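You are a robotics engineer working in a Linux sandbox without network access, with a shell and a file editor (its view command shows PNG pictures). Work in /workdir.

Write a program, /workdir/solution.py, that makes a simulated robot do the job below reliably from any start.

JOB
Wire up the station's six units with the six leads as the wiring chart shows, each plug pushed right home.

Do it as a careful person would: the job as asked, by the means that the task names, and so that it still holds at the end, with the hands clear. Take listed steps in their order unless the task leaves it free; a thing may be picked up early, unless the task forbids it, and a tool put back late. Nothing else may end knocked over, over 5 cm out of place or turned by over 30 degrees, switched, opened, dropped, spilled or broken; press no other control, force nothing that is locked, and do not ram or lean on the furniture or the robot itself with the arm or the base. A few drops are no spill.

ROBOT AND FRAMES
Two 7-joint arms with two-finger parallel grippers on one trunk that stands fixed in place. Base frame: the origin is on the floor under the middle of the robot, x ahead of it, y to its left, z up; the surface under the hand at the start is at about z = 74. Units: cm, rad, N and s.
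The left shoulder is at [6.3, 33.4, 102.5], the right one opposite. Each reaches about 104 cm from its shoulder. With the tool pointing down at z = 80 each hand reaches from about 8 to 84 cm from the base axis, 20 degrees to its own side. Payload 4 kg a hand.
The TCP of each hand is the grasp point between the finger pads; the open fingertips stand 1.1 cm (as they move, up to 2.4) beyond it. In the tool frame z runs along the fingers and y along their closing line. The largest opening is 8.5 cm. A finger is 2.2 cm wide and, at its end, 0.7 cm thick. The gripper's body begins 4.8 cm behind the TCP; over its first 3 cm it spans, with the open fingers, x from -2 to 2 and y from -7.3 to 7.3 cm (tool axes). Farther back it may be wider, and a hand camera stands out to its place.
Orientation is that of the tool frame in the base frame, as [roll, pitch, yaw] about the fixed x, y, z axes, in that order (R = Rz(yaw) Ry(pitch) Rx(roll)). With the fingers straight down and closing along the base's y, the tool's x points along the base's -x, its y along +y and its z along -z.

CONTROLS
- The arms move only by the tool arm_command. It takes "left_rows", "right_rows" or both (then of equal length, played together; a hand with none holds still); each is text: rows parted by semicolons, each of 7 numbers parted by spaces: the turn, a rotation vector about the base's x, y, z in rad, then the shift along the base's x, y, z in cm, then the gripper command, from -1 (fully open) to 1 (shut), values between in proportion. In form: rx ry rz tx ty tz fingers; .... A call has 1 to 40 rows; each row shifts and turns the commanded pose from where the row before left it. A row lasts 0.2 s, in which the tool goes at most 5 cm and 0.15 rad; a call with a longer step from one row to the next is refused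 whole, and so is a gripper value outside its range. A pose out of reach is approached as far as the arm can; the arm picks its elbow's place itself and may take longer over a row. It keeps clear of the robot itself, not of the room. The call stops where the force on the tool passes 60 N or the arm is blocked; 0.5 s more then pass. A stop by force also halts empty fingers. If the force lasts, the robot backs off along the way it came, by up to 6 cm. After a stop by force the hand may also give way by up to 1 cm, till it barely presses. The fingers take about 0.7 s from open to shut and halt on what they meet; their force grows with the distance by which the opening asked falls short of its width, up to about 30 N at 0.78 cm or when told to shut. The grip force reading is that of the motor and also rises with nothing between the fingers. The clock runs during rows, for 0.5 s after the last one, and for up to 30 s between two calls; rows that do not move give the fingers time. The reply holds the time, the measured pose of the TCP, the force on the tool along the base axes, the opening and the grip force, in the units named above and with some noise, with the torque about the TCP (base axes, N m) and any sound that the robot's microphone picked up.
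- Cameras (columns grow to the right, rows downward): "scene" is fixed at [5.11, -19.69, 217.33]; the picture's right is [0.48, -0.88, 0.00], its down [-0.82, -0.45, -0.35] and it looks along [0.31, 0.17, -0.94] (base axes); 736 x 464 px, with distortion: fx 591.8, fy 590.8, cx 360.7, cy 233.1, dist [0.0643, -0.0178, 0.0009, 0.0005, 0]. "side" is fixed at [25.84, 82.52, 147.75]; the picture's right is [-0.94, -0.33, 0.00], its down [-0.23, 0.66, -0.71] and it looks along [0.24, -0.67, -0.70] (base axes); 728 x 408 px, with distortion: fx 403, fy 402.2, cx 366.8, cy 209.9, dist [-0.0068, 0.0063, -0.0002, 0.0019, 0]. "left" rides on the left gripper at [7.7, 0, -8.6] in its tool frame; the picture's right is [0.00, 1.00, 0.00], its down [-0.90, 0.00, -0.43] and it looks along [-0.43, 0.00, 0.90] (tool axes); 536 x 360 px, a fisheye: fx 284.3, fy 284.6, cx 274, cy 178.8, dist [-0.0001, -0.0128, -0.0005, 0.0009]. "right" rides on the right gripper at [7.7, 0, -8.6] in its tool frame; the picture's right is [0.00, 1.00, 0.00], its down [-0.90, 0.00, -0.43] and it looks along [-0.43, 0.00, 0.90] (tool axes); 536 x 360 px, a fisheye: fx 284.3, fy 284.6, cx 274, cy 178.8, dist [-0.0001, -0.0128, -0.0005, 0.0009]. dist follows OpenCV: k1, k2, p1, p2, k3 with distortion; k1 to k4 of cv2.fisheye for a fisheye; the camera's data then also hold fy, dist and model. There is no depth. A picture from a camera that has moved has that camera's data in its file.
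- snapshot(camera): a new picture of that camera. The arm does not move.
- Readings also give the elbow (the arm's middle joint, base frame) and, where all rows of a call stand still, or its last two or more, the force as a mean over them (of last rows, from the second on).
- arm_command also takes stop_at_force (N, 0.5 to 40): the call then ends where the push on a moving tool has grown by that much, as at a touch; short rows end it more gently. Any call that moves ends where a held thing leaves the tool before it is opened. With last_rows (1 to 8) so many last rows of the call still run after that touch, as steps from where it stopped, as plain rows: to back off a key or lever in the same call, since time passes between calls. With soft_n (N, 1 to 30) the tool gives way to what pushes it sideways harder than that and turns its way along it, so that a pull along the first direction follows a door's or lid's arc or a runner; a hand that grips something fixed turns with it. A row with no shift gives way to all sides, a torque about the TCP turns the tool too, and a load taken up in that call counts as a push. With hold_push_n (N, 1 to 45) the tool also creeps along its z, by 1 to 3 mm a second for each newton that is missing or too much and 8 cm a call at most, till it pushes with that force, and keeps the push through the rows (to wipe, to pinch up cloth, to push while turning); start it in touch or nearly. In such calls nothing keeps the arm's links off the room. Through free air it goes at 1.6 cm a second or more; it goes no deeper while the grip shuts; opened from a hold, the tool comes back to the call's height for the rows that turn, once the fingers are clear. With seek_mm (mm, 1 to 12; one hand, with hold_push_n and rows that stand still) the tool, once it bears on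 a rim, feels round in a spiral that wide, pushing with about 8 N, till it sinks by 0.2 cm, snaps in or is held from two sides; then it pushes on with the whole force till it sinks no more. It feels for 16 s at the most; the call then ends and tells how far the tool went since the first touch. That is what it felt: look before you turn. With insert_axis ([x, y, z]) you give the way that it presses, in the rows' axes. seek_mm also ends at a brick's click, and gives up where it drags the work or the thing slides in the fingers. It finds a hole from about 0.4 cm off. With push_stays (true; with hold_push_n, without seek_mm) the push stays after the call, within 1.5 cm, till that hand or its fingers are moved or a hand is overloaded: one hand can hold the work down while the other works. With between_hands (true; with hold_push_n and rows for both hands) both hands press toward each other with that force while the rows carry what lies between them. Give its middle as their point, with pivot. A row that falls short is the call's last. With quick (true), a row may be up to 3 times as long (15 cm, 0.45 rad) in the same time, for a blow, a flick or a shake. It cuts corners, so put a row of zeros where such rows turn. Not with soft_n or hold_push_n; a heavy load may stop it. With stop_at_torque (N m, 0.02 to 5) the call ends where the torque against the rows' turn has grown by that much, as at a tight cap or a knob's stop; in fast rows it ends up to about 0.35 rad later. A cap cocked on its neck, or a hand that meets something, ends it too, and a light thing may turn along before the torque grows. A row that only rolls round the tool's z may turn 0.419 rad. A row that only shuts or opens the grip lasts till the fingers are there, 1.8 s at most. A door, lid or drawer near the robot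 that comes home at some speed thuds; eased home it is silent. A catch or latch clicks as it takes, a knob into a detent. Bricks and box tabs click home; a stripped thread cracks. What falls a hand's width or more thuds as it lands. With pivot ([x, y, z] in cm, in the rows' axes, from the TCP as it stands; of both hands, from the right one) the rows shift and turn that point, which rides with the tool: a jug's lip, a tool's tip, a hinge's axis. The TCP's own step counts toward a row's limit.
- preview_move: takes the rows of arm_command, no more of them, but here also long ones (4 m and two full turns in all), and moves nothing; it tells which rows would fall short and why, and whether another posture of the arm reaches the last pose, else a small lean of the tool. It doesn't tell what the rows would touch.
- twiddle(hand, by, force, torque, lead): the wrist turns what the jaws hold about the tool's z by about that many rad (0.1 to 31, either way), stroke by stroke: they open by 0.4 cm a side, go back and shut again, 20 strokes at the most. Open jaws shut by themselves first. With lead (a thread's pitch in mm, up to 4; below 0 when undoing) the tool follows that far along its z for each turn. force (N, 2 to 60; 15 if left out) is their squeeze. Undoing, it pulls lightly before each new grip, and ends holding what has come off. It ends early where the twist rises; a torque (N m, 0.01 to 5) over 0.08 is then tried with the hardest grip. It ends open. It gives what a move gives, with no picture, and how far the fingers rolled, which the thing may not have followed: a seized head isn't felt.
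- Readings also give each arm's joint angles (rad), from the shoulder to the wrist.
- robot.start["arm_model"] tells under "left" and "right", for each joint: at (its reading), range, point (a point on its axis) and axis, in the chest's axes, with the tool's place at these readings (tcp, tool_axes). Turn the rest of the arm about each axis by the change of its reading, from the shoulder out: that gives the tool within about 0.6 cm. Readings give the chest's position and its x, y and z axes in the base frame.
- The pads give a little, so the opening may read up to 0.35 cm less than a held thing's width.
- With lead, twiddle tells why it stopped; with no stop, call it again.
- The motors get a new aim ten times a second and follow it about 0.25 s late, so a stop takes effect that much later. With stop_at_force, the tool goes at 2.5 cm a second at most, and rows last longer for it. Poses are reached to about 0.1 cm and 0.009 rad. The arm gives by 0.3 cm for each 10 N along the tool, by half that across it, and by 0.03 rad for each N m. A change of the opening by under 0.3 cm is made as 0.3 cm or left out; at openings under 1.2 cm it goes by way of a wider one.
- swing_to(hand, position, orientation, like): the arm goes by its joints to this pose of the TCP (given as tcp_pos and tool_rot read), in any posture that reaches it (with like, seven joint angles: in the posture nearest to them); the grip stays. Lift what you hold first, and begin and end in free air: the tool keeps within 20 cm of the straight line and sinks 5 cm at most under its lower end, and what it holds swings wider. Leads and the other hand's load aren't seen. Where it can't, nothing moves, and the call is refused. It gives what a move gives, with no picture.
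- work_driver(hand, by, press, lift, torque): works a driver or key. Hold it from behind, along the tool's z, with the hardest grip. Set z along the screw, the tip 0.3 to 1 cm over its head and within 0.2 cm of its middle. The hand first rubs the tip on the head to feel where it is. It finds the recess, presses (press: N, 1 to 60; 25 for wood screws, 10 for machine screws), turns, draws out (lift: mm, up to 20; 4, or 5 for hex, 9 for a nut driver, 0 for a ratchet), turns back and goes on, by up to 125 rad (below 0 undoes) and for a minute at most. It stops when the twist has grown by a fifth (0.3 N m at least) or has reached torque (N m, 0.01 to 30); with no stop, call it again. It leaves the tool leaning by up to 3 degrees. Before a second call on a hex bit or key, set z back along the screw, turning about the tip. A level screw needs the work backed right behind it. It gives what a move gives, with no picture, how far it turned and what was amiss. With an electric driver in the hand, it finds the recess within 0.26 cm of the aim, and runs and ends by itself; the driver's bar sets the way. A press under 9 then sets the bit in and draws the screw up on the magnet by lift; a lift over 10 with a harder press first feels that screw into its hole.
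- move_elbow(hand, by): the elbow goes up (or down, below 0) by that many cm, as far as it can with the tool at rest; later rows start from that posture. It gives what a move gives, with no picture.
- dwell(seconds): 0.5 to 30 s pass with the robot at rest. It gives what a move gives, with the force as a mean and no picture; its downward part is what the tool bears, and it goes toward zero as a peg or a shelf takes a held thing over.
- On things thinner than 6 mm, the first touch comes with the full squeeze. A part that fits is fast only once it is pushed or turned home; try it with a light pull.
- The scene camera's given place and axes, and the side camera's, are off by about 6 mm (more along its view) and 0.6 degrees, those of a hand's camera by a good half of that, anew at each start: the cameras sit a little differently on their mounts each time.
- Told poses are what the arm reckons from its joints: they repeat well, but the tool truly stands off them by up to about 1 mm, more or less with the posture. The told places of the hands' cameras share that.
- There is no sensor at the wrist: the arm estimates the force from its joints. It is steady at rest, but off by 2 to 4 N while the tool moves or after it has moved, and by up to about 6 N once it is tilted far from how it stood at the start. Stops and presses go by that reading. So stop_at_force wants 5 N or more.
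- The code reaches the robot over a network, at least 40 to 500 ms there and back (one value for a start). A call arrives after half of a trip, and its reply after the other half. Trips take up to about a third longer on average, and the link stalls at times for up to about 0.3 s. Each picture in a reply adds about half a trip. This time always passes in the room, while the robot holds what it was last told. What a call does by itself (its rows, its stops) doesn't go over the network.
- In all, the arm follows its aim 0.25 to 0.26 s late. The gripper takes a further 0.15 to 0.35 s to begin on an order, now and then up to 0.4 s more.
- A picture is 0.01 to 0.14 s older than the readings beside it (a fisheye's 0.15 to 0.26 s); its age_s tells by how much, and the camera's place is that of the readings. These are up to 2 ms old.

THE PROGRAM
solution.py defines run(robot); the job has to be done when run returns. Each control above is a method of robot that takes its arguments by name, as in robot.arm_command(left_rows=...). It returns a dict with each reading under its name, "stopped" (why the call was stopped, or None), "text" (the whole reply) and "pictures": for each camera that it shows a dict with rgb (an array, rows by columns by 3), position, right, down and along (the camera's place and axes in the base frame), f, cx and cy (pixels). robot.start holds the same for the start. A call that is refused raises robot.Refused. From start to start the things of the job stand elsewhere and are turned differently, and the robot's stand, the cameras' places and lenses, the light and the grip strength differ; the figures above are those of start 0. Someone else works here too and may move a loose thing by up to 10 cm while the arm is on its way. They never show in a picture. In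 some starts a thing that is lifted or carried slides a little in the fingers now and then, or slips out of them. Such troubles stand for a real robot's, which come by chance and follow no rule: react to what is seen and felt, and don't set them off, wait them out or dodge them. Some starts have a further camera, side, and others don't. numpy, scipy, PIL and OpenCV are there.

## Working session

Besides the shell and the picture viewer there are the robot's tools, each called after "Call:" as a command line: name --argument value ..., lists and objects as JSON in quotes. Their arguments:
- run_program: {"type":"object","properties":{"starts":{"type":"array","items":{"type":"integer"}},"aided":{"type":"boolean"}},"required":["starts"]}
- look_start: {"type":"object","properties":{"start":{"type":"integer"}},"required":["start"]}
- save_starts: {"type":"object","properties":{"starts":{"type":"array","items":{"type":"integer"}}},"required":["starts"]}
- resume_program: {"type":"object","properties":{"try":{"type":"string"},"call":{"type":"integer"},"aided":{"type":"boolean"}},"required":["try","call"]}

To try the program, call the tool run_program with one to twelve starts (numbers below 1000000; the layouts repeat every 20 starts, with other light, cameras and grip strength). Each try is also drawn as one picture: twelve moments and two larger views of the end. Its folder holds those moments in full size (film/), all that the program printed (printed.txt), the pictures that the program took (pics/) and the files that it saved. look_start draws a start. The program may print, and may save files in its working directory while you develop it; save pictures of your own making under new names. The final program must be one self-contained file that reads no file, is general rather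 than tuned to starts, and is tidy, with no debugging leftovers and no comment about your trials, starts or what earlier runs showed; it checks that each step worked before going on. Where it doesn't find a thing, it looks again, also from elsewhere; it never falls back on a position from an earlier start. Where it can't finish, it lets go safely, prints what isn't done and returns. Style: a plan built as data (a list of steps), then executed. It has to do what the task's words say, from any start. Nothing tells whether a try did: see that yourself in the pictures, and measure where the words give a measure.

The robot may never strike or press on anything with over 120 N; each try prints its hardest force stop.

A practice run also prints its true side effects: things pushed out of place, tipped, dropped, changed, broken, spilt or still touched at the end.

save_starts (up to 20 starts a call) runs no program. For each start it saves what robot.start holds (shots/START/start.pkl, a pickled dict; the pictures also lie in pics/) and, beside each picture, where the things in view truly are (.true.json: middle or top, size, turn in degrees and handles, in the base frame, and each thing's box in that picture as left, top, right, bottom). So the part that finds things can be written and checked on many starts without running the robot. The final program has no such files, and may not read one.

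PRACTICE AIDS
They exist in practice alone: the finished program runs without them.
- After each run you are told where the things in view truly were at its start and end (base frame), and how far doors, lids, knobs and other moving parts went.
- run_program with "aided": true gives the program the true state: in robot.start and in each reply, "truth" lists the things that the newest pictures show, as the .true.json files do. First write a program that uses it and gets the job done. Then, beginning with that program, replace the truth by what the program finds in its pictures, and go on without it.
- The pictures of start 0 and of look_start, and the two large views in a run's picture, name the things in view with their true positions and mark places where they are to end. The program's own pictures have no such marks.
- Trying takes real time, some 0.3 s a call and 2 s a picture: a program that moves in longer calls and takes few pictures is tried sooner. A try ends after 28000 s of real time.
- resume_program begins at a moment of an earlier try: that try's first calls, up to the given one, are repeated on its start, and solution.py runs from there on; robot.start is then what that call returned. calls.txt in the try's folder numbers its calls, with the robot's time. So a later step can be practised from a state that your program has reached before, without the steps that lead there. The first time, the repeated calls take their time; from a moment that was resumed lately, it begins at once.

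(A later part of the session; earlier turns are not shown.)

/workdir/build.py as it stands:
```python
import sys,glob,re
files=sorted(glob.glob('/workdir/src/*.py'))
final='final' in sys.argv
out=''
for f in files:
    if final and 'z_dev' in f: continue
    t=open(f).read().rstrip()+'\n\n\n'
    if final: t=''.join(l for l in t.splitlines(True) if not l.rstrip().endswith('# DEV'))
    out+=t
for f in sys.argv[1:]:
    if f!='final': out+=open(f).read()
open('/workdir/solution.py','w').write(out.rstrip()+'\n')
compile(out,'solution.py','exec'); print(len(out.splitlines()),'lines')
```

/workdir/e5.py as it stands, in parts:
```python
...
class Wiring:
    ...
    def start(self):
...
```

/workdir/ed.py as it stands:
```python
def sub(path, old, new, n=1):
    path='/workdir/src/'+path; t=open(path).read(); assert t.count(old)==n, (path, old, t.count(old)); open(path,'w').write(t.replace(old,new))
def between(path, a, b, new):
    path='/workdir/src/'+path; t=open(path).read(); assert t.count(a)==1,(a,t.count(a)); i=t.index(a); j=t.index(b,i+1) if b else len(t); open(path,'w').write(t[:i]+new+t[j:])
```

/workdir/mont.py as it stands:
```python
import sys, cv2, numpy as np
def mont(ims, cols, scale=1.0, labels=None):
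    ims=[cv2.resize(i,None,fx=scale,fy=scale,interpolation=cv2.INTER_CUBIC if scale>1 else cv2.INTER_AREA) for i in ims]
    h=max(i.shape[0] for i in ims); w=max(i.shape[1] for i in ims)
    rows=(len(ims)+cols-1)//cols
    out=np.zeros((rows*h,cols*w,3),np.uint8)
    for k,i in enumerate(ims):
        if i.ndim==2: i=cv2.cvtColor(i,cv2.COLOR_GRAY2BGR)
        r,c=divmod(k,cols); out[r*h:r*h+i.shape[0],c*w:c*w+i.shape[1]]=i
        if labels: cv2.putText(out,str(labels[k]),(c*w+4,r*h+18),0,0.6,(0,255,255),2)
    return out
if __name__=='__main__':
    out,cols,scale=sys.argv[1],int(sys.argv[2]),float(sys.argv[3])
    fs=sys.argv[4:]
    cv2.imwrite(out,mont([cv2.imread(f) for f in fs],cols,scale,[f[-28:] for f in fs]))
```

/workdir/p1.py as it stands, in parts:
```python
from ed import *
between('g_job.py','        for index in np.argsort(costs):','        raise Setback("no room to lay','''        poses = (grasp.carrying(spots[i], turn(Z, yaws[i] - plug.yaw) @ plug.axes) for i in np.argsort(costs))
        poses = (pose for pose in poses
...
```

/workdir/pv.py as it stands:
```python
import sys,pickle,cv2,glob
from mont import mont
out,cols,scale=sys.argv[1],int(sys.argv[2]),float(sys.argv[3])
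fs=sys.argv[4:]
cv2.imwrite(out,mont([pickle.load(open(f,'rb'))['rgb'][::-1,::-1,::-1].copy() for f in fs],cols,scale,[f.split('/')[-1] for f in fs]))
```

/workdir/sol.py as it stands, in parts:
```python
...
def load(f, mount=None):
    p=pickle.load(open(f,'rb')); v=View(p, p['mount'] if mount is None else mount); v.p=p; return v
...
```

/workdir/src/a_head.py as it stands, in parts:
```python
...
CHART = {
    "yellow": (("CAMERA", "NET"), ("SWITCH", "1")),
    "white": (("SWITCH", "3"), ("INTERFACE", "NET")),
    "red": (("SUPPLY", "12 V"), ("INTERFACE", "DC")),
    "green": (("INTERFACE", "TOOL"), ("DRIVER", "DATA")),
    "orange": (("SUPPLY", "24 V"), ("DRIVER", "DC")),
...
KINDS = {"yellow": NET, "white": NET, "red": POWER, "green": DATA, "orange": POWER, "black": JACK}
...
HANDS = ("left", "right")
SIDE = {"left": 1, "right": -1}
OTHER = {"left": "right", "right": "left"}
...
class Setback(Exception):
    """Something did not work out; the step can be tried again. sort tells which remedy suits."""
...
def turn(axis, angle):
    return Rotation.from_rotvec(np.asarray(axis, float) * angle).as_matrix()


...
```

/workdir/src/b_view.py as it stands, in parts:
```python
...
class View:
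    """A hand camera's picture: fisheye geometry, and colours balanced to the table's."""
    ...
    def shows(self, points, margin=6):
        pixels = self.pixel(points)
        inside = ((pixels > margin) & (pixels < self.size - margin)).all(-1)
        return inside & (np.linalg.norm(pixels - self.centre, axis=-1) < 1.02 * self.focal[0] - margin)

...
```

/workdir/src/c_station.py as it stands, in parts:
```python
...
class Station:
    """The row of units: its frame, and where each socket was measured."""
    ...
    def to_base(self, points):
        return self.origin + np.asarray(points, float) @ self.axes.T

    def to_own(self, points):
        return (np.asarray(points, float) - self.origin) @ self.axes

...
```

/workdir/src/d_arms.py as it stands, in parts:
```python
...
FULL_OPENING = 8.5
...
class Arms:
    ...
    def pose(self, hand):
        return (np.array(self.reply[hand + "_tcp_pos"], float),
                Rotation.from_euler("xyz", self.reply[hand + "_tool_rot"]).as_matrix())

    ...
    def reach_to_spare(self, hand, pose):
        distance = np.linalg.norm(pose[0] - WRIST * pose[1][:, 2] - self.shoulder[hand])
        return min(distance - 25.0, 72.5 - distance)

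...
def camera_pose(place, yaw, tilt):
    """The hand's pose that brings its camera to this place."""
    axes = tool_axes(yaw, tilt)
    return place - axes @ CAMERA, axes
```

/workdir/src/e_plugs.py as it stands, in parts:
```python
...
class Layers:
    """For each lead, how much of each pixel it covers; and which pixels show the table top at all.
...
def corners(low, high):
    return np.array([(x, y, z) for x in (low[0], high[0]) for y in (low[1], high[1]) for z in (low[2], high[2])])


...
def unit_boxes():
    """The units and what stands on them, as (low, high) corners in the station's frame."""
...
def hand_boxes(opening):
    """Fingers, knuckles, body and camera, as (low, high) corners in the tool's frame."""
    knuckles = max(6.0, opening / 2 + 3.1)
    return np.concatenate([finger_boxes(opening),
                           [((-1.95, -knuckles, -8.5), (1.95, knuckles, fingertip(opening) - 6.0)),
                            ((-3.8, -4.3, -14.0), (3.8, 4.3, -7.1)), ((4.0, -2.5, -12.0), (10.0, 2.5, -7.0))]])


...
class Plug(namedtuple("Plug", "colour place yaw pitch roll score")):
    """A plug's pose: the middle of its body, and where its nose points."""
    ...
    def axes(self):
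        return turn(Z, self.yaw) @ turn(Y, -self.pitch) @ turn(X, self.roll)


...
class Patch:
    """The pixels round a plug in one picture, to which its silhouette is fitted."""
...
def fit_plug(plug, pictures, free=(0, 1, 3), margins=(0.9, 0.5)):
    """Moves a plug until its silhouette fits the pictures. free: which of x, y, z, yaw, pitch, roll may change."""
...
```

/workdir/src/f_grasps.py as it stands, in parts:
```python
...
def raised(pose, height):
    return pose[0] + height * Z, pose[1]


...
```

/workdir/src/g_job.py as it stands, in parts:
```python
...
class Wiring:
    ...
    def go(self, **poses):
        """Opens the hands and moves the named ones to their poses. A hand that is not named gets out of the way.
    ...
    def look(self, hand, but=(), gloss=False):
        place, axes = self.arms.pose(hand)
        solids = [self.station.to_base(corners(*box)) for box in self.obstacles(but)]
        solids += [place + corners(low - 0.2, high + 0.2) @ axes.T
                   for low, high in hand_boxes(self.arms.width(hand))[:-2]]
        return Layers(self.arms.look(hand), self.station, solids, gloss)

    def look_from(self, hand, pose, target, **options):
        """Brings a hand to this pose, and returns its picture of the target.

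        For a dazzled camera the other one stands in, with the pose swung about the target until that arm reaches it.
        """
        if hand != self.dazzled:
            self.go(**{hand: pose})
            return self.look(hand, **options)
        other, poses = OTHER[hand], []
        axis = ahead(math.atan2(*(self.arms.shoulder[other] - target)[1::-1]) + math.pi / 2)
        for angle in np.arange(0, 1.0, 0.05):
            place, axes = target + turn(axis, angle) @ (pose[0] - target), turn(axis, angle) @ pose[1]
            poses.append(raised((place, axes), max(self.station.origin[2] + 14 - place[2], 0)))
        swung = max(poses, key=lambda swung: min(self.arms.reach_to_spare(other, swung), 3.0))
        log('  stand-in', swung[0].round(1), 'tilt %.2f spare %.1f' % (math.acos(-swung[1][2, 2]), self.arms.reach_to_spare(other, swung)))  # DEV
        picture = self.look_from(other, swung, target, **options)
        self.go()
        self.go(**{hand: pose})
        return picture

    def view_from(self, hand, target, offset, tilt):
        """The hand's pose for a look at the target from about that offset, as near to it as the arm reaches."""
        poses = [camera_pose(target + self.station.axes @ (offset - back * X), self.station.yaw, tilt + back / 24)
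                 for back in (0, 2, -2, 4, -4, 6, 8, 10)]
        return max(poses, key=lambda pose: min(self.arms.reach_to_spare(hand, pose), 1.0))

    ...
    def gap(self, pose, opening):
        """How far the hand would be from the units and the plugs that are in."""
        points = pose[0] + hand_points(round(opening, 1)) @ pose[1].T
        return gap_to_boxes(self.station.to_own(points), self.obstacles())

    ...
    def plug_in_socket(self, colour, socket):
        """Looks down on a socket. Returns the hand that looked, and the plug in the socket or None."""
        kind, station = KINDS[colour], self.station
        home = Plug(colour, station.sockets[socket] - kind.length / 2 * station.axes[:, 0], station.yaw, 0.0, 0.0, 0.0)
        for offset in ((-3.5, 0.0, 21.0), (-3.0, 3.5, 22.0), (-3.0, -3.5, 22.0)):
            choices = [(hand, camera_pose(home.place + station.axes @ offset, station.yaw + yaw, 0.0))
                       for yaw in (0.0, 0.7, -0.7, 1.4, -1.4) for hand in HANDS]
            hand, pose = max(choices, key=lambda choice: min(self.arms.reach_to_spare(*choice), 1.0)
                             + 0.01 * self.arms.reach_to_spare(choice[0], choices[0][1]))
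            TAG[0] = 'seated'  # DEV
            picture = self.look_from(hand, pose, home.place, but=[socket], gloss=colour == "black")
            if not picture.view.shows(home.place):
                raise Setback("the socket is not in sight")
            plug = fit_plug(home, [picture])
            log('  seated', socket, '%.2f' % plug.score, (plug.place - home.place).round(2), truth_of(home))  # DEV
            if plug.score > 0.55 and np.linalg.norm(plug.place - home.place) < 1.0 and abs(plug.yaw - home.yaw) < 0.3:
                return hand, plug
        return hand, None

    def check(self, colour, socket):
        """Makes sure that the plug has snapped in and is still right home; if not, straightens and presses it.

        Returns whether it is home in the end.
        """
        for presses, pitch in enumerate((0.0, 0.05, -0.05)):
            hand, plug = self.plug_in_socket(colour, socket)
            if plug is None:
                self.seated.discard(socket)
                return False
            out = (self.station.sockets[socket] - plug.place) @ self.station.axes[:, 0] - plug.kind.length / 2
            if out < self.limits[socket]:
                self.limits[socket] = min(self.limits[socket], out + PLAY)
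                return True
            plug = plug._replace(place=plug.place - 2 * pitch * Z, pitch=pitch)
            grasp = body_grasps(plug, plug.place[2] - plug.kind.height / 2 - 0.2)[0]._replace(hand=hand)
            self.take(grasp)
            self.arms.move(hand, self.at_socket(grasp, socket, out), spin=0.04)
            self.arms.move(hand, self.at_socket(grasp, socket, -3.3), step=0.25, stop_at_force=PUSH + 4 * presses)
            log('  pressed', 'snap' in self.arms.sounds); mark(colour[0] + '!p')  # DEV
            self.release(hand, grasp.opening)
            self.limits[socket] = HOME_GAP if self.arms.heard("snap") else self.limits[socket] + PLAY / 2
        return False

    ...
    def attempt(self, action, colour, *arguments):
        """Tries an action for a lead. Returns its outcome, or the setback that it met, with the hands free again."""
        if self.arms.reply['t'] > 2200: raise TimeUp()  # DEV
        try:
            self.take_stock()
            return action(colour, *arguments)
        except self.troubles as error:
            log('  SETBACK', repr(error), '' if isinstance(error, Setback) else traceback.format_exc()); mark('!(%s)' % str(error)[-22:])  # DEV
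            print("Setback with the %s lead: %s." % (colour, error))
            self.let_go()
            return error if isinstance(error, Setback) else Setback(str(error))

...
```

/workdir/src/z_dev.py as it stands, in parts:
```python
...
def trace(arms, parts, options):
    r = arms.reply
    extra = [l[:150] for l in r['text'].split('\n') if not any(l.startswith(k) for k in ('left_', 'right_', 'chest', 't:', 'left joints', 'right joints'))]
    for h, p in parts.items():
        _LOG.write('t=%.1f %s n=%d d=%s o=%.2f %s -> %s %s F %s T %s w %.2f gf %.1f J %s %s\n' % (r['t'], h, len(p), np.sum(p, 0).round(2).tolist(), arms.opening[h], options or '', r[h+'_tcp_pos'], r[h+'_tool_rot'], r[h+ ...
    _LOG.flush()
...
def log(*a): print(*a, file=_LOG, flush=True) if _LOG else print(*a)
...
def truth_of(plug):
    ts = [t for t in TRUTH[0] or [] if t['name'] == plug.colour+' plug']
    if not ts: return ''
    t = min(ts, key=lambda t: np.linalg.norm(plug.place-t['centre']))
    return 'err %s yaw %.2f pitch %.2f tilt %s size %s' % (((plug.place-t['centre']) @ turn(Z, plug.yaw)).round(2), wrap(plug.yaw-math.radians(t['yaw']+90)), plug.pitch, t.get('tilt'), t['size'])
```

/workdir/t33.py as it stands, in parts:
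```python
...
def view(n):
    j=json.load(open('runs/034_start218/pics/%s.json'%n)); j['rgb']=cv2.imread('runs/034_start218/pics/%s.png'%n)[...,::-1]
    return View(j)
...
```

View /workdir/v.png

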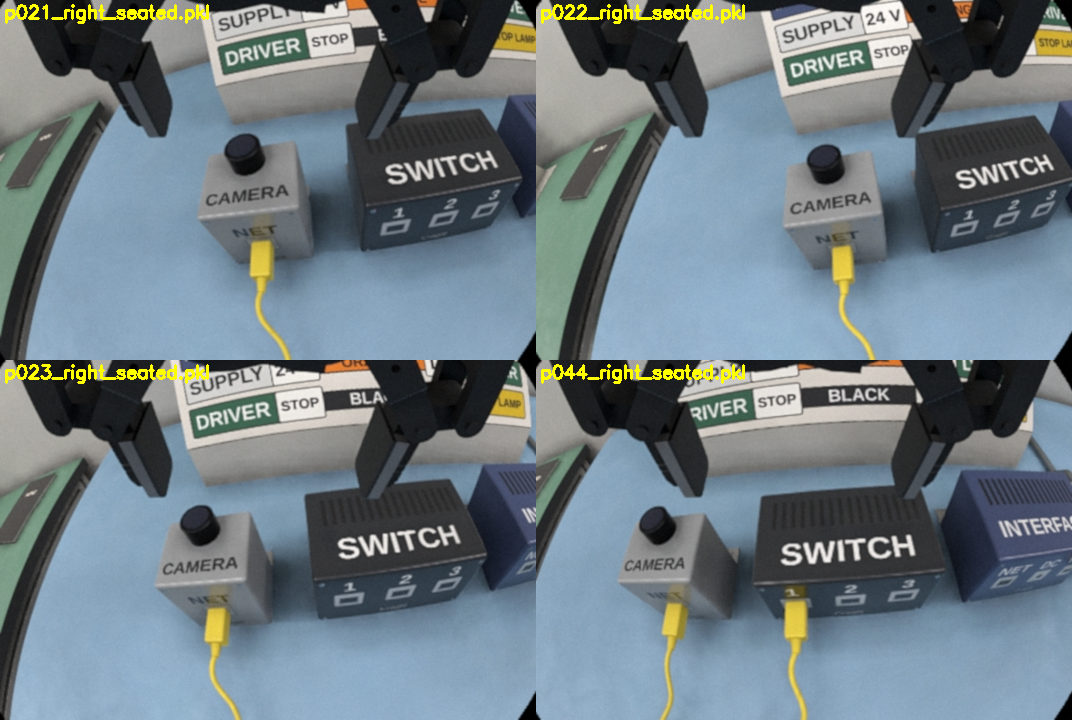

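```bash
cd /workdir && cat src/e_plugs.py
```

```text
# ---------------------------------------------------------------- finding plugs

# Hue (degrees) and strength of each lead's colour, as it differs from the table's.
HUES = {"yellow": (14, 1.2), "orange": (-5, 1.25), "red": (-21, 1.0), "green": (84, 0.48), "white": (-2, 0.44)}
HIDDEN, BARE = -2, -1
CELL = 0.2  # the spacing of points at which the table is looked at


class Layers:
    """For each lead, how much of each pixel it covers; and which pixels show the table top at all.

    With gloss, grey counts as black: seen from straight above, a black plug is mostly highlight.
    """

    def __init__(self, view, station, solids, gloss=False):
        image = cv2.GaussianBlur(view.image, (0, 0), 0.6)
        light = image.sum(-1) / TABLE_COLOUR.sum()
        red, green, blue = np.moveaxis(image - light[..., None] * TABLE_COLOUR, -1, 0)
        warm, lush = red - blue, green - (red + blue) / 2
        hue, strength = np.degrees(np.arctan2(lush, warm)), np.hypot(warm, lush) / (light + 0.05)
        lit = light > 0.3
        bare = (strength < 0.12) & (light > 0.35)
        self.view, (self.open, inland) = view, open_view(view, station, solids, bare)
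        cores = {"green": (hue > 50) & (hue < 130) & (strength > 0.27) & lit,
                 "yellow": (hue > 5) & (hue < 35) & (strength > 0.55) & lit,
                 "orange": (hue > -13) & (hue <= 5) & (strength > 0.55) & lit,
                 "red": (hue > -45) & (hue <= -13) & (strength > 0.55) & (light > 0.2)}
        plain = inland & ~ndimage.binary_dilation(np.any(list(cores.values()), 0), iterations=2)
        ground = cv2.GaussianBlur(np.where(bare, light, 0), (0, 0), 12) + 1e-3
        ground /= cv2.GaussianBlur(bare.astype(np.float32), (0, 0), 12) + 1e-3
        cores["white"] = (warm > 0.2 * ground) & (light > 1.08 * ground) & plain
        dark_line = light < 0.64 * np.minimum(cv2.morphologyEx(light, cv2.MORPH_CLOSE, np.ones((7, 7))), ground)
        grey = gloss * (light < 0.9 * ground) * np.minimum(strength / 0.27, 1)
        cores["black"] = ((light < 0.52 * ground) & (strength > 0.08) | dark_line | (grey > 0.7)) & plain
        gaps = np.array([ndimage.distance_transform_edt(~ndimage.binary_opening(cores[colour], np.ones((1, 2))))
                         for colour in COLOURS])
        self.owner = np.where(gaps.min(0) <= 3.5, gaps.argmin(0), BARE)
        self.cover = {}
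        for index, colour in enumerate(COLOURS):
            if colour == "black":
                cover = np.maximum((0.78 - light / ground) / 0.42, grey)
            else:
                angle, full = HUES[colour]
                cover = (warm * math.cos(math.radians(angle)) + lush * math.sin(math.radians(angle))) / (full * ground)
            self.cover[colour] = np.where(self.owner == index, np.clip(cover, 0, 1.2), 0).astype(np.float32)
        self.anything = np.max(list(self.cover.values()), 0)
        self.labels = np.where(self.open, np.where(self.anything > 0.3, self.owner, BARE), HIDDEN).astype(np.float32)

    def labels_at(self, points):
        """For each point the index of the lead that shows there, or BARE, or HIDDEN."""
        labels = self.view.sample(self.labels, points, HIDDEN, cv2.INTER_NEAREST)
        return np.where(np.linalg.norm(points - self.view.place, axis=-1) < 50, labels, HIDDEN)


def leads_within(pictures, station, region):
    """For each lead, the points of the table that it covers within a region (a test for points)."""
    spots = grid(station.to_base([0, 0, CORD / 2]), *station.axes.T[:2],
                 np.arange(TABLE_EDGE + 2, -1.5, CELL), np.arange(-56, 56, CELL))
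    seen = [np.where(region(spots), layers.labels_at(spots), HIDDEN) for layers in pictures]
    return {colour: max((spots[labels == index] for labels in seen), key=len) for index, colour in enumerate(COLOURS)}


def length_of(points):
    """How much cord it takes to cover these points of the table."""
    return len(points) * CELL ** 2 / CORD


def corners(low, high):
    return np.array([(x, y, z) for x in (low[0], high[0]) for y in (low[1], high[1]) for z in (low[2], high[2])])


def edge_points(box, count):
    """Points along the edges of a box that is given by its eight corners."""
    return np.concatenate([np.linspace(box[i], box[i | bit], count) for i in range(8) for bit in (1, 2, 4)
                           if not i & bit])


def unit_boxes():
    """The units and what stands on them, as (low, high) corners in the station's frame."""
    boxes = []
    for unit in UNITS.values():
        boxes.append(((0, unit.y - unit.width / 2, 0), (unit.depth, unit.y + unit.width / 2, unit.height)))
        if unit.knob:
            boxes.append(((2.0, unit.y - 1.5, unit.height), (5.5, unit.y + 1.5, unit.height + unit.knob)))
    return np.array(boxes, float)


def fingertip(opening):
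    """How far the fingertips stand beyond the TCP; they swing on a linkage."""
    return math.sqrt(5.72 ** 2 - (opening / 2 - 0.53) ** 2) - 3.27


def finger_boxes(opening):
    """The fingers and their linkage, as (low, high) corners in the tool's frame."""
    half, tip = opening / 2, fingertip(opening)
    one = [((-1.1, half, tip - 1.9), (1.1, half + 0.8, tip)),
           ((-1.1, half, tip - 3.8), (1.1, half + 1.4, tip - 1.9)),
           ((-1.95, half, tip - 6.0), (1.95, half + 1.6, tip - 3.8)),
           ((-1.4, half, tip - 6.0), (1.4, half + 3.2, tip - 4.3)),
           ((-1.4, half, tip - 4.3), (1.4, half + 2.4, tip - 3.5)),
           ((-1.95, 0.6, -7.5), (1.95, half + 1.6, tip - 6.0))]
    return np.array(one + [((a[0], -b[1], a[2]), (b[0], -a[1], b[2])) for a, b in one])


def tip_corners(opening):
    boxes = finger_boxes(opening)
    return np.concatenate([corners(*boxes[0]), corners(*boxes[len(boxes) // 2])])


def hand_boxes(opening):
    """Fingers, knuckles, body and camera, as (low, high) corners in the tool's frame."""
    knuckles = max(6.0, opening / 2 + 3.1)
    return np.concatenate([finger_boxes(opening),
                           [((-1.95, -knuckles, -8.5), (1.95, knuckles, fingertip(opening) - 6.0)),
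                            ((-3.8, -4.3, -14.0), (3.8, 4.3, -7.1)), ((4.0, -2.5, -12.0), (10.0, 2.5, -7.0))]])


def open_view(view, station, solids, bare):
    """The pixels that show the table or its rim, hidden by none of the solids; and those well inside the rim."""
    hidden = np.zeros(view.size[::-1], np.uint8)
    for solid in solids:
        points = edge_points(solid, 6)
        points = points[(points - view.place) @ view.axes[2] > 0]
        if len(points) > 2:
            cv2.fillConvexPoly(hidden, cv2.convexHull(view.pixel(points).round().astype(np.int32)), 1)
    pixels = np.stack(np.meshgrid(*map(np.arange, view.size)), -1)
    spots = station.to_own(view.on_level(pixels, station.origin[2]))[..., :2]
    shown = spots[..., 0] < np.where(abs(spots[..., 1]) < ROW_END, 0.0, 14.0)
    shown &= np.linalg.norm(pixels - view.centre, axis=-1) < 1.02 * view.focal[0]
    shown &= ~ndimage.binary_dilation(hidden, iterations=2) & (pixels[..., 1] < view.size[1] - 25)
    table = ndimage.binary_opening(bare & shown, np.ones((3, 3)), iterations=4)
    if not table.any():
        raise Setback("the picture shows no table")
    coarse = spots[::4, ::4]
    beyond = outside_by(np.concatenate([spots[table][::7], [(5, ROW_END), (5, -ROW_END)]]), coarse.reshape(-1, 2))
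    beyond = cv2.resize(beyond.reshape(coarse.shape[:2]), tuple(view.size))
    return shown & (beyond < 3.0), beyond < -0.4


class Plug(namedtuple("Plug", "colour place yaw pitch roll score")):
    """A plug's pose: the middle of its body, and where its nose points."""

    @property
    def kind(self):
        return KINDS[self.colour]

    @property
    def axes(self):
        return turn(Z, self.yaw) @ turn(Y, -self.pitch) @ turn(X, self.roll)


def plug_parts(kind):
    """The corners of a plug's body, sleeve and nose, in its own frame (x toward the nose)."""
    angles = np.arange(12) * math.tau / 12
    circle = np.stack([np.cos(angles), np.sin(angles)], 1) * 0.505
    section = circle if kind.round else np.array([(-0.5, -0.5), (-0.5, 0.5), (0.5, 0.5), (0.5, -0.5)])

    def prism(*slices):
        return np.array([(x, y, z) for x, shape in slices for y, z in shape])

    half, body, nose = kind.length / 2, section * (kind.width, kind.height), section * kind.nose[1:]
    return (prism((-half, body), (half, body)), prism((-half, circle * 0.8), (-half - SLEEVE, circle * 0.6)),
            prism((half, nose), (half + kind.nose[0], nose)))


def outside_by(outline, pixels):
    """How far each pixel lies outside the convex hull of the outline's points (below 0: inside)."""
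    hull = outline[cv2.convexHull(outline.astype(np.float32), returnPoints=False)[:, 0]]
    sides = np.roll(hull, -1, 0) - hull
    normals = np.stack([sides[:, 1], -sides[:, 0]], 1) / (np.linalg.norm(sides, axis=1, keepdims=True) + 1e-9)
    return (pixels @ normals.T - (hull * normals).sum(1)).max(1)


class Patch:
    """The pixels round a plug in one picture, to which its silhouette is fitted."""

    def __init__(self, layers, plug, margin):
        self.view, self.parts, self.white = layers.view, plug_parts(plug.kind), plug.colour == "white"
        outlines = self.outlines(plug)
        reach = margin * self.view.focal[0] / np.linalg.norm(plug.place - self.view.place) + 2
        every = np.concatenate(outlines)
        low = np.clip(every.min(0) - reach, 0, self.view.size).astype(int)
        high = np.clip(every.max(0) + reach, 0, self.view.size).astype(int)
        pixels = np.stack(np.meshgrid(*map(np.arange, low, high)), -1).reshape(-1, 2)
        middle = self.view.pixel(plug.place)
        rear = self.view.pixel(plug.place - plug.axes[:, 0] * (plug.kind.length / 2 + SLEEVE - 0.2))
        pixels = pixels[(outside_by(every, pixels) < reach) & ((pixels - rear) @ (middle - rear) > 0)]
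        owner = layers.owner[pixels[:, 1], pixels[:, 0]]
        foreign = (owner != COLOURS.index(plug.colour)) & (layers.anything[pixels[:, 1], pixels[:, 0]] > 0.25)
        usable = layers.open[pixels[:, 1], pixels[:, 0]] & ~foreign
        if self.white:
            usable &= (outside_by(outlines[2], pixels) > 1.5) | (outside_by(outlines[0], pixels) < 0.5)
        self.share = usable.mean() if len(usable) else 0.0
        self.pixels = pixels[usable]
        self.seen = layers.cover[plug.colour][self.pixels[:, 1], self.pixels[:, 0]]
        inner = self.seen[self.drawn(plug) > 0.9]
        self.level = np.percentile(inner, 60) if len(inner) > 5 else 0.0
        self.seen = np.clip(self.seen / max(self.level, 0.5) * 1.5 - 0.2, 0, 1)

    def outlines(self, plug):
        axes = plug.axes
        return [self.view.pixel(plug.place + part @ axes.T) for part in self.parts]

    def drawn(self, plug):
        body, sleeve, _ = self.outlines(plug)
        gap = np.minimum(outside_by(body, self.pixels), outside_by(sleeve, self.pixels))
        return 0.5 - 0.5 * np.tanh(gap / 1.2)

    def overlap(self, plug):
        drawn = self.drawn(plug)
        return np.minimum(drawn, self.seen).sum() / (np.maximum(drawn, self.seen).sum() + 1e-6)


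def fit_plug(plug, pictures, free=(0, 1, 3), margins=(0.9, 0.5)):
    """Moves a plug until its silhouette fits the pictures. free: which of x, y, z, yaw, pitch, roll may change."""
    free, slack = list(free), np.array([3.0, 3.0, 0.5, 1.0, 0.2, 0.3])[list(free)]
    first = np.array([*plug.place, plug.yaw, plug.pitch, plug.roll])

    def posed(change):
        pose = first.copy()
        pose[free] += change
        return plug._replace(place=pose[:3], yaw=wrap(pose[3]), pitch=pose[4], roll=pose[5])

    change, patches = np.zeros(len(free)), []
    for margin in margins:
        patches = [Patch(layers, posed(change), margin) for layers in pictures]
        patches = [patch for patch in patches if patch.share > 0.33 and len(patch.pixels) > 60]
        if not patches:
            return plug._replace(score=0.0)

        def misfit(values):
            return np.concatenate([patch.drawn(posed(values)) - patch.seen for patch in patches] + [values / slack])

        change = least_squares(misfit, change, x_scale=slack, max_nfev=15, xtol=1e-3, ftol=1e-3).x
    return posed(change)._replace(score=min(patch.overlap(posed(change)) for patch in patches))


def cord_behind(layers, plug):
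    """How surely a cord leaves the plug at its rear end (0 to 1)."""
    end = plug.place - ahead(plug.yaw) * (plug.kind.length / 2 + SLEEVE)
    fan = np.array([[end - ahead(plug.yaw + angle) * distance for angle in np.linspace(-0.9, 0.9, 25)]
                    for distance in (0.5, 1.0, 1.5, 2.0, 2.5)])
    return np.clip(2.5 * layers.view.sample(layers.cover[plug.colour], fan).max(1), 0, 1).mean()


def fit_either_way(plug, pictures, **options):
    """Fits a plug of which it is not known which end is its nose."""
    trials = [fit_plug(plug._replace(place=plug.place + 0.2 * ahead(way), yaw=way), pictures, **options)
              for way in (plug.yaw, wrap(plug.yaw + math.pi))]
    return max(trials, key=lambda trial: trial.score + 0.3 * max(cord_behind(layers, trial) for layers in pictures))


def find_plugs(layers, station, colour):
    """The plugs of one lead that lie on the table in this picture, the clearest first."""
    kind, step = KINDS[colour], 0.15
    points = grid(station.to_base([0, 0, kind.height / 2]), station.axes[:, 0], station.axes[:, 1],
                  np.arange(-36, 14, step), np.arange(-70, 70, step))
    near = np.linalg.norm(points - layers.view.place, axis=-1) < 55
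    cover = layers.view.sample(layers.cover[colour] * layers.open, points) * near
    smooth = cv2.GaussianBlur(np.minimum(cover, 0.8), (0, 0), 0.55 / step)
    peaks = np.argwhere((smooth == ndimage.maximum_filter(smooth, round(3 / step))) & (smooth > 0.3))
    found = []
    for i, j in sorted(peaks, key=lambda peak: -smooth[tuple(peak)])[:12]:
        window = np.s_[max(i - 16, 0):i + 17, max(j - 16, 0):j + 17]
        weights = np.maximum(smooth[window] - 0.7 * smooth[i, j], 0).ravel()
        spots = points[window].reshape(-1, 3)
        axis = np.linalg.eigh(np.cov(spots[:, :2].T, aweights=weights))[1][:, 1]
        middle, yaw = np.average(spots, 0, weights), math.atan2(axis[1], axis[0])
        best = fit_either_way(Plug(colour, middle, yaw, 0.0, 0.0, 0.0), [layers])
        if best.score > 0.6 and all(np.linalg.norm(best.place - other.place) > 1.5 for other in found):
            found.append(best)
    return sorted(found, key=lambda plug: -plug.score)
```

```bash
cd /workdir && python3 pv.py v.png 2 1.0 runs/056_start1065/p002_left_cal.pkl runs/056_start1065/p003_right_cal.pkl runs/056_start1065/p019_left_shut.pkl runs/056_start1065/p036_left_tow.pkl; cat t39.py | head -40
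```

```text
exec(open('sol.py').read())
import json,re,os
def start_pic(d,h):
    j=json.load(open('%s/pics/000_%s.json'%(d,h))); j['rgb']=cv2.imread('%s/pics/000_%s.png'%(d,h))[...,::-1]; return j
D={}
for d in sorted(glob.glob('runs/*_start*'))+glob.glob('shots/*'):
    if os.path.exists(d+'/pics/000_left.json') and (d.startswith('shots') or not os.path.exists(d+'/calls.txt') or 1):
        n=int(re.search(r'(\d+)$',d)[1])
        if n not in D or d.startswith('shots'): D[n]=d
rows=[]
for n,d in sorted(D.items()):
    for h in HANDS:
        j=start_pic(d,h); v=View(j); rgb=j['rgb'].astype(np.float32)
        pts=grid(np.array([0,0,74.]),X,Y,np.arange(38,52,.5),np.arange(-45,45,.5))
        ok=v.shows(pts,20); c=v.sample(rgb,pts)[ok]; c=c[c.sum(1)>120]
        m=np.median(c,0)
        g=rgb.mean(-1); hf=g-cv2.GaussianBlur(g,(0,0),1.5)
        noise=1.48*np.median(abs(v.sample(hf,pts,blend=cv2.INTER_NEAREST)[ok]))
        e=np.hypot(cv2.Sobel(g,5,1,0),cv2.Sobel(g,5,0,1)); g2=cv2.GaussianBlur(g,(0,0),2); e2=np.hypot(cv2.Sobel(g2,5,1,0),cv2.Sobel(g2,5,0,1))
        sharp=np.percentile(e,99.5)/np.percentile(e2,99.5)
        rows.append((n,h=='right',*m,m[0]/m[1],m[2]/m[1],noise,sharp))
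R=np.array(rows); np.save('/tmp/R.npy',R); print(len(R))
for k,name in ((3,'G'),(5,'R/G'),(6,'B/G'),(7,'noise'),(8,'sharp')):
    o=R[np.argsort(R[:,k])]
    print(name,np.percentile(R[:,k],[1,5,50,95,99]).round(2))
    print('  low ',['%d%s %.2f'%(r[0],'LR'[int(r[1])],r[k]) for r in o[:7]]); print('  high',['%d%s %.2f'%(r[0],'LR'[int(r[1])],r[k]) for r in o[::-1][:7]])
```

View /workdir/v.png

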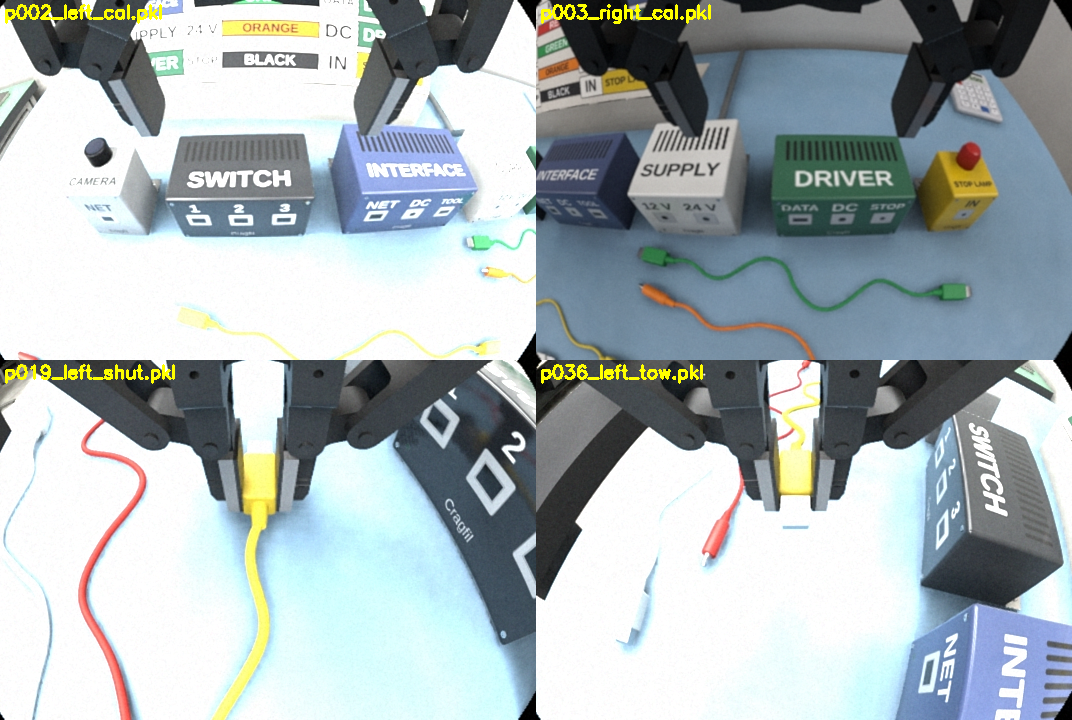

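```bash
cd /workdir && cat > /tmp/e.py <<'EOF'
from ed import *
old = open('src/g_job.py').read()
a = old.index('    def look_from(self')
b = old.index('    def view_from(self')
new = '''    def look_from(self, hand, pose, target, **options):
        """Brings a hand to this pose, and returns its picture of the target.

        For a dazzled camera the other one stands in, with the pose swung about the target until that arm reaches it.
        """
        for angle in np.arange(0, 0.85, 0.05) if hand == self.dazzled else []:
            swing = turn(self.station.axes[:, 0], SIDE[hand] * angle)
            swung = target + swing @ (pose[0] - target), swing @ pose[1]
            swung = raised(swung, max(self.station.origin[2] + 14 - swung[0][2], 0))
            if self.arms.reach_to_spare(OTHER[hand], swung) > 2 and self.gap(swung, FULL_OPENING) > 2:
                log('  stand-in', swung[0].round(1), 'angle %.2f' % angle)  # DEV
                picture = self.look_from(OTHER[hand], swung, target, **options)
                self.go()
                self.go(**{hand: pose})
                return picture
        if hand == self.dazzled: log('  NO stand-in')  # DEV
        self.go(**{hand: pose})
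        return self.look(hand, **options)

'''
open('src/g_job.py','w').write(old[:a]+new+old[b:])
sub('g_job.py','''            if not picture.view.shows(home.place):
''','''            if not picture.view.shows(home.place) or Patch(picture, home, 0.9).share < 0.33:
''')
EOF
PYTHONPATH=. python3 /tmp/e.py && python3 build.py && cat > t43.py <<'EOF'
exec(open('sol.py').read())
# how large is the usable share in normal seated pictures?
import os,re
res=[]
for d in sorted(glob.glob('runs/049_*'))[:6]:
    if not os.path.exists(d+'/station.pk'): continue
    o,yaw,socks=pickle.load(open(d+'/station.pk','rb')); st=Station(o[0],o[1],yaw,o[2]); st.sockets=socks
    lines=open(d+'/trace.txt').read().splitlines()
    seated=set()
    for i,l in enumerate(lines):
        if 'seated.pkl' in l and i+1<len(lines) and lines[i+1].startswith('  seated'):
            name=eval(re.search(r"\(.*?\)",lines[i+1])[0]); colour=[c for c in CHART if name in CHART[c]][0]
            p=pickle.load(open(d+'/'+l.split()[-1],'rb')); v=View(p,p['mount'])
            places=[st.to_own(st.sockets[n]) for n in seated if n!=name]; seated.add(name)
            solids=[st.to_base(corners(*b)) for b in [*unit_boxes(),*[(q-(4.6,.9,.8),q+(0,.9,.8)) for q in places]]]
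            solids+=[p['tcp']+corners(lo-.2,hi+.2)@p['tool'].T for lo,hi in hand_boxes(p['width'])[:-2]]
            L=Layers(v,st,solids,colour=='black')
            home=Plug(colour,st.sockets[name]-KINDS[colour].length/2*st.axes[:,0],st.yaw,0,0,0)
            res.append((Patch(L,home,0.9).share,name))
res.sort(); print(len(res),[(round(a,2),b) for a,b in res[:10]],res[-1])
EOF
python3 t43.py
```

```text
1659 lines
147 [(np.float64(0.45), ('CAMERA', 'NET')), (np.float64(0.46), ('SWITCH', '1')), (np.float64(0.46), ('INTERFACE', 'NET')), (np.float64(0.46), ('SWITCH', '3')), (np.float64(0.46), ('CAMERA', 'NET')), (np.float64(0.46), ('CAMERA', 'NET')), (np.float64(0.46), ('SWITCH', '1')), (np.float64(0.47), ('CAMERA', 'NET')), (np.float64(0.47), ('CAMERA', 'NET')), (np.float64(0.47), ('SWITCH', '1'))] (np.float64(0.5692353114850901), ('DRIVER', 'DC'))
```

```bash
cd /workdir && cat > /tmp/e.py <<'EOF'
from ed import *
old = open('src/g_job.py').read()
a = old.index('        for offset in ((-3.5, 0.0, 21.0)')
b = old.index('    def check(self')
new = '''        in_sight = False
        for offset in ((-3.5, 0.0, 21.0), (-3.0, 3.5, 22.0), (-3.0, -3.5, 22.0)):
            choices = [(hand, camera_pose(home.place + station.axes @ offset, station.yaw + yaw, 0.0))
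                       for yaw in (0.0, 0.7, -0.7, 1.4, -1.4) for hand in HANDS]
            hand, pose = max(choices, key=lambda choice: min(self.arms.reach_to_spare(*choice), 1.0)
                             + 0.01 * self.arms.reach_to_spare(choice[0], choices[0][1]))
            TAG[0] = 'seated'  # DEV
            picture = self.look_from(hand, pose, home.place, but=[socket], gloss=colour == "black")
            in_sight |= picture.view.shows(home.place) and Patch(picture, home, 0.9).share > 0.33
            plug = fit_plug(home, [picture])
            log('  seated', socket, '%.2f' % plug.score, (plug.place - home.place).round(2), truth_of(home))  # DEV
            if plug.score > 0.55 and np.linalg.norm(plug.place - home.place) < 1.0 and abs(plug.yaw - home.yaw) < 0.3:
                return hand, plug
        if not in_sight:
            raise Setback("the socket is not in sight")
        return hand, None

'''
open('src/g_job.py','w').write(old[:a]+new+old[b:])
EOF
PYTHONPATH=. python3 /tmp/e.py
cat > e20.py <<'EOF'


_run = run
def run(robot):
    hand = HANDS[int(abs(robot.start['left_tcp_pos'][0]) * 100) % 3 == 0]
    print('glare on', hand)
    gain = 300 / View(robot.start['pictures'][hand]).table[1]
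    init = View.__init__
    def dazzle(p):
        p['rgb'] = np.clip(np.asarray(p['rgb'], np.float32) * gain, 0, 255).astype(np.uint8)
    dazzle(robot.start['pictures'][hand])
    class R:
        def __getattr__(self, k): return getattr(robot, k)
        def snapshot(self, camera):
            r = robot.snapshot(camera=camera)
            if camera == hand: dazzle(r['pictures'][hand])
            return r
    _run(R())
EOF
sed -i 's/> 2200: raise TimeUp/> 2800: raise TimeUp/' src/g_job.py
python3 build.py e20.py; python3 - <<'EOF'
import json,glob,pickle
for n in range(1000,1020):
    s=pickle.load(open('/workdir/shots/%d/start.pkl'%n,'rb'))
    print(n,['left','right'][int(abs(s['left_tcp_pos'][0])*100)%3==0],end='; ')
EOF
```

```text
1679 lines
1000 right; 1001 left; 1002 left; 1003 left; 1004 right; 1005 left; 1006 left; 1007 right; 1008 right; 1009 left; 1010 left; 1011 left; 1012 right; 1013 left; 1014 right; 1015 right; 1016 left; 1017 right; 1018 left; 1019 right; 
```

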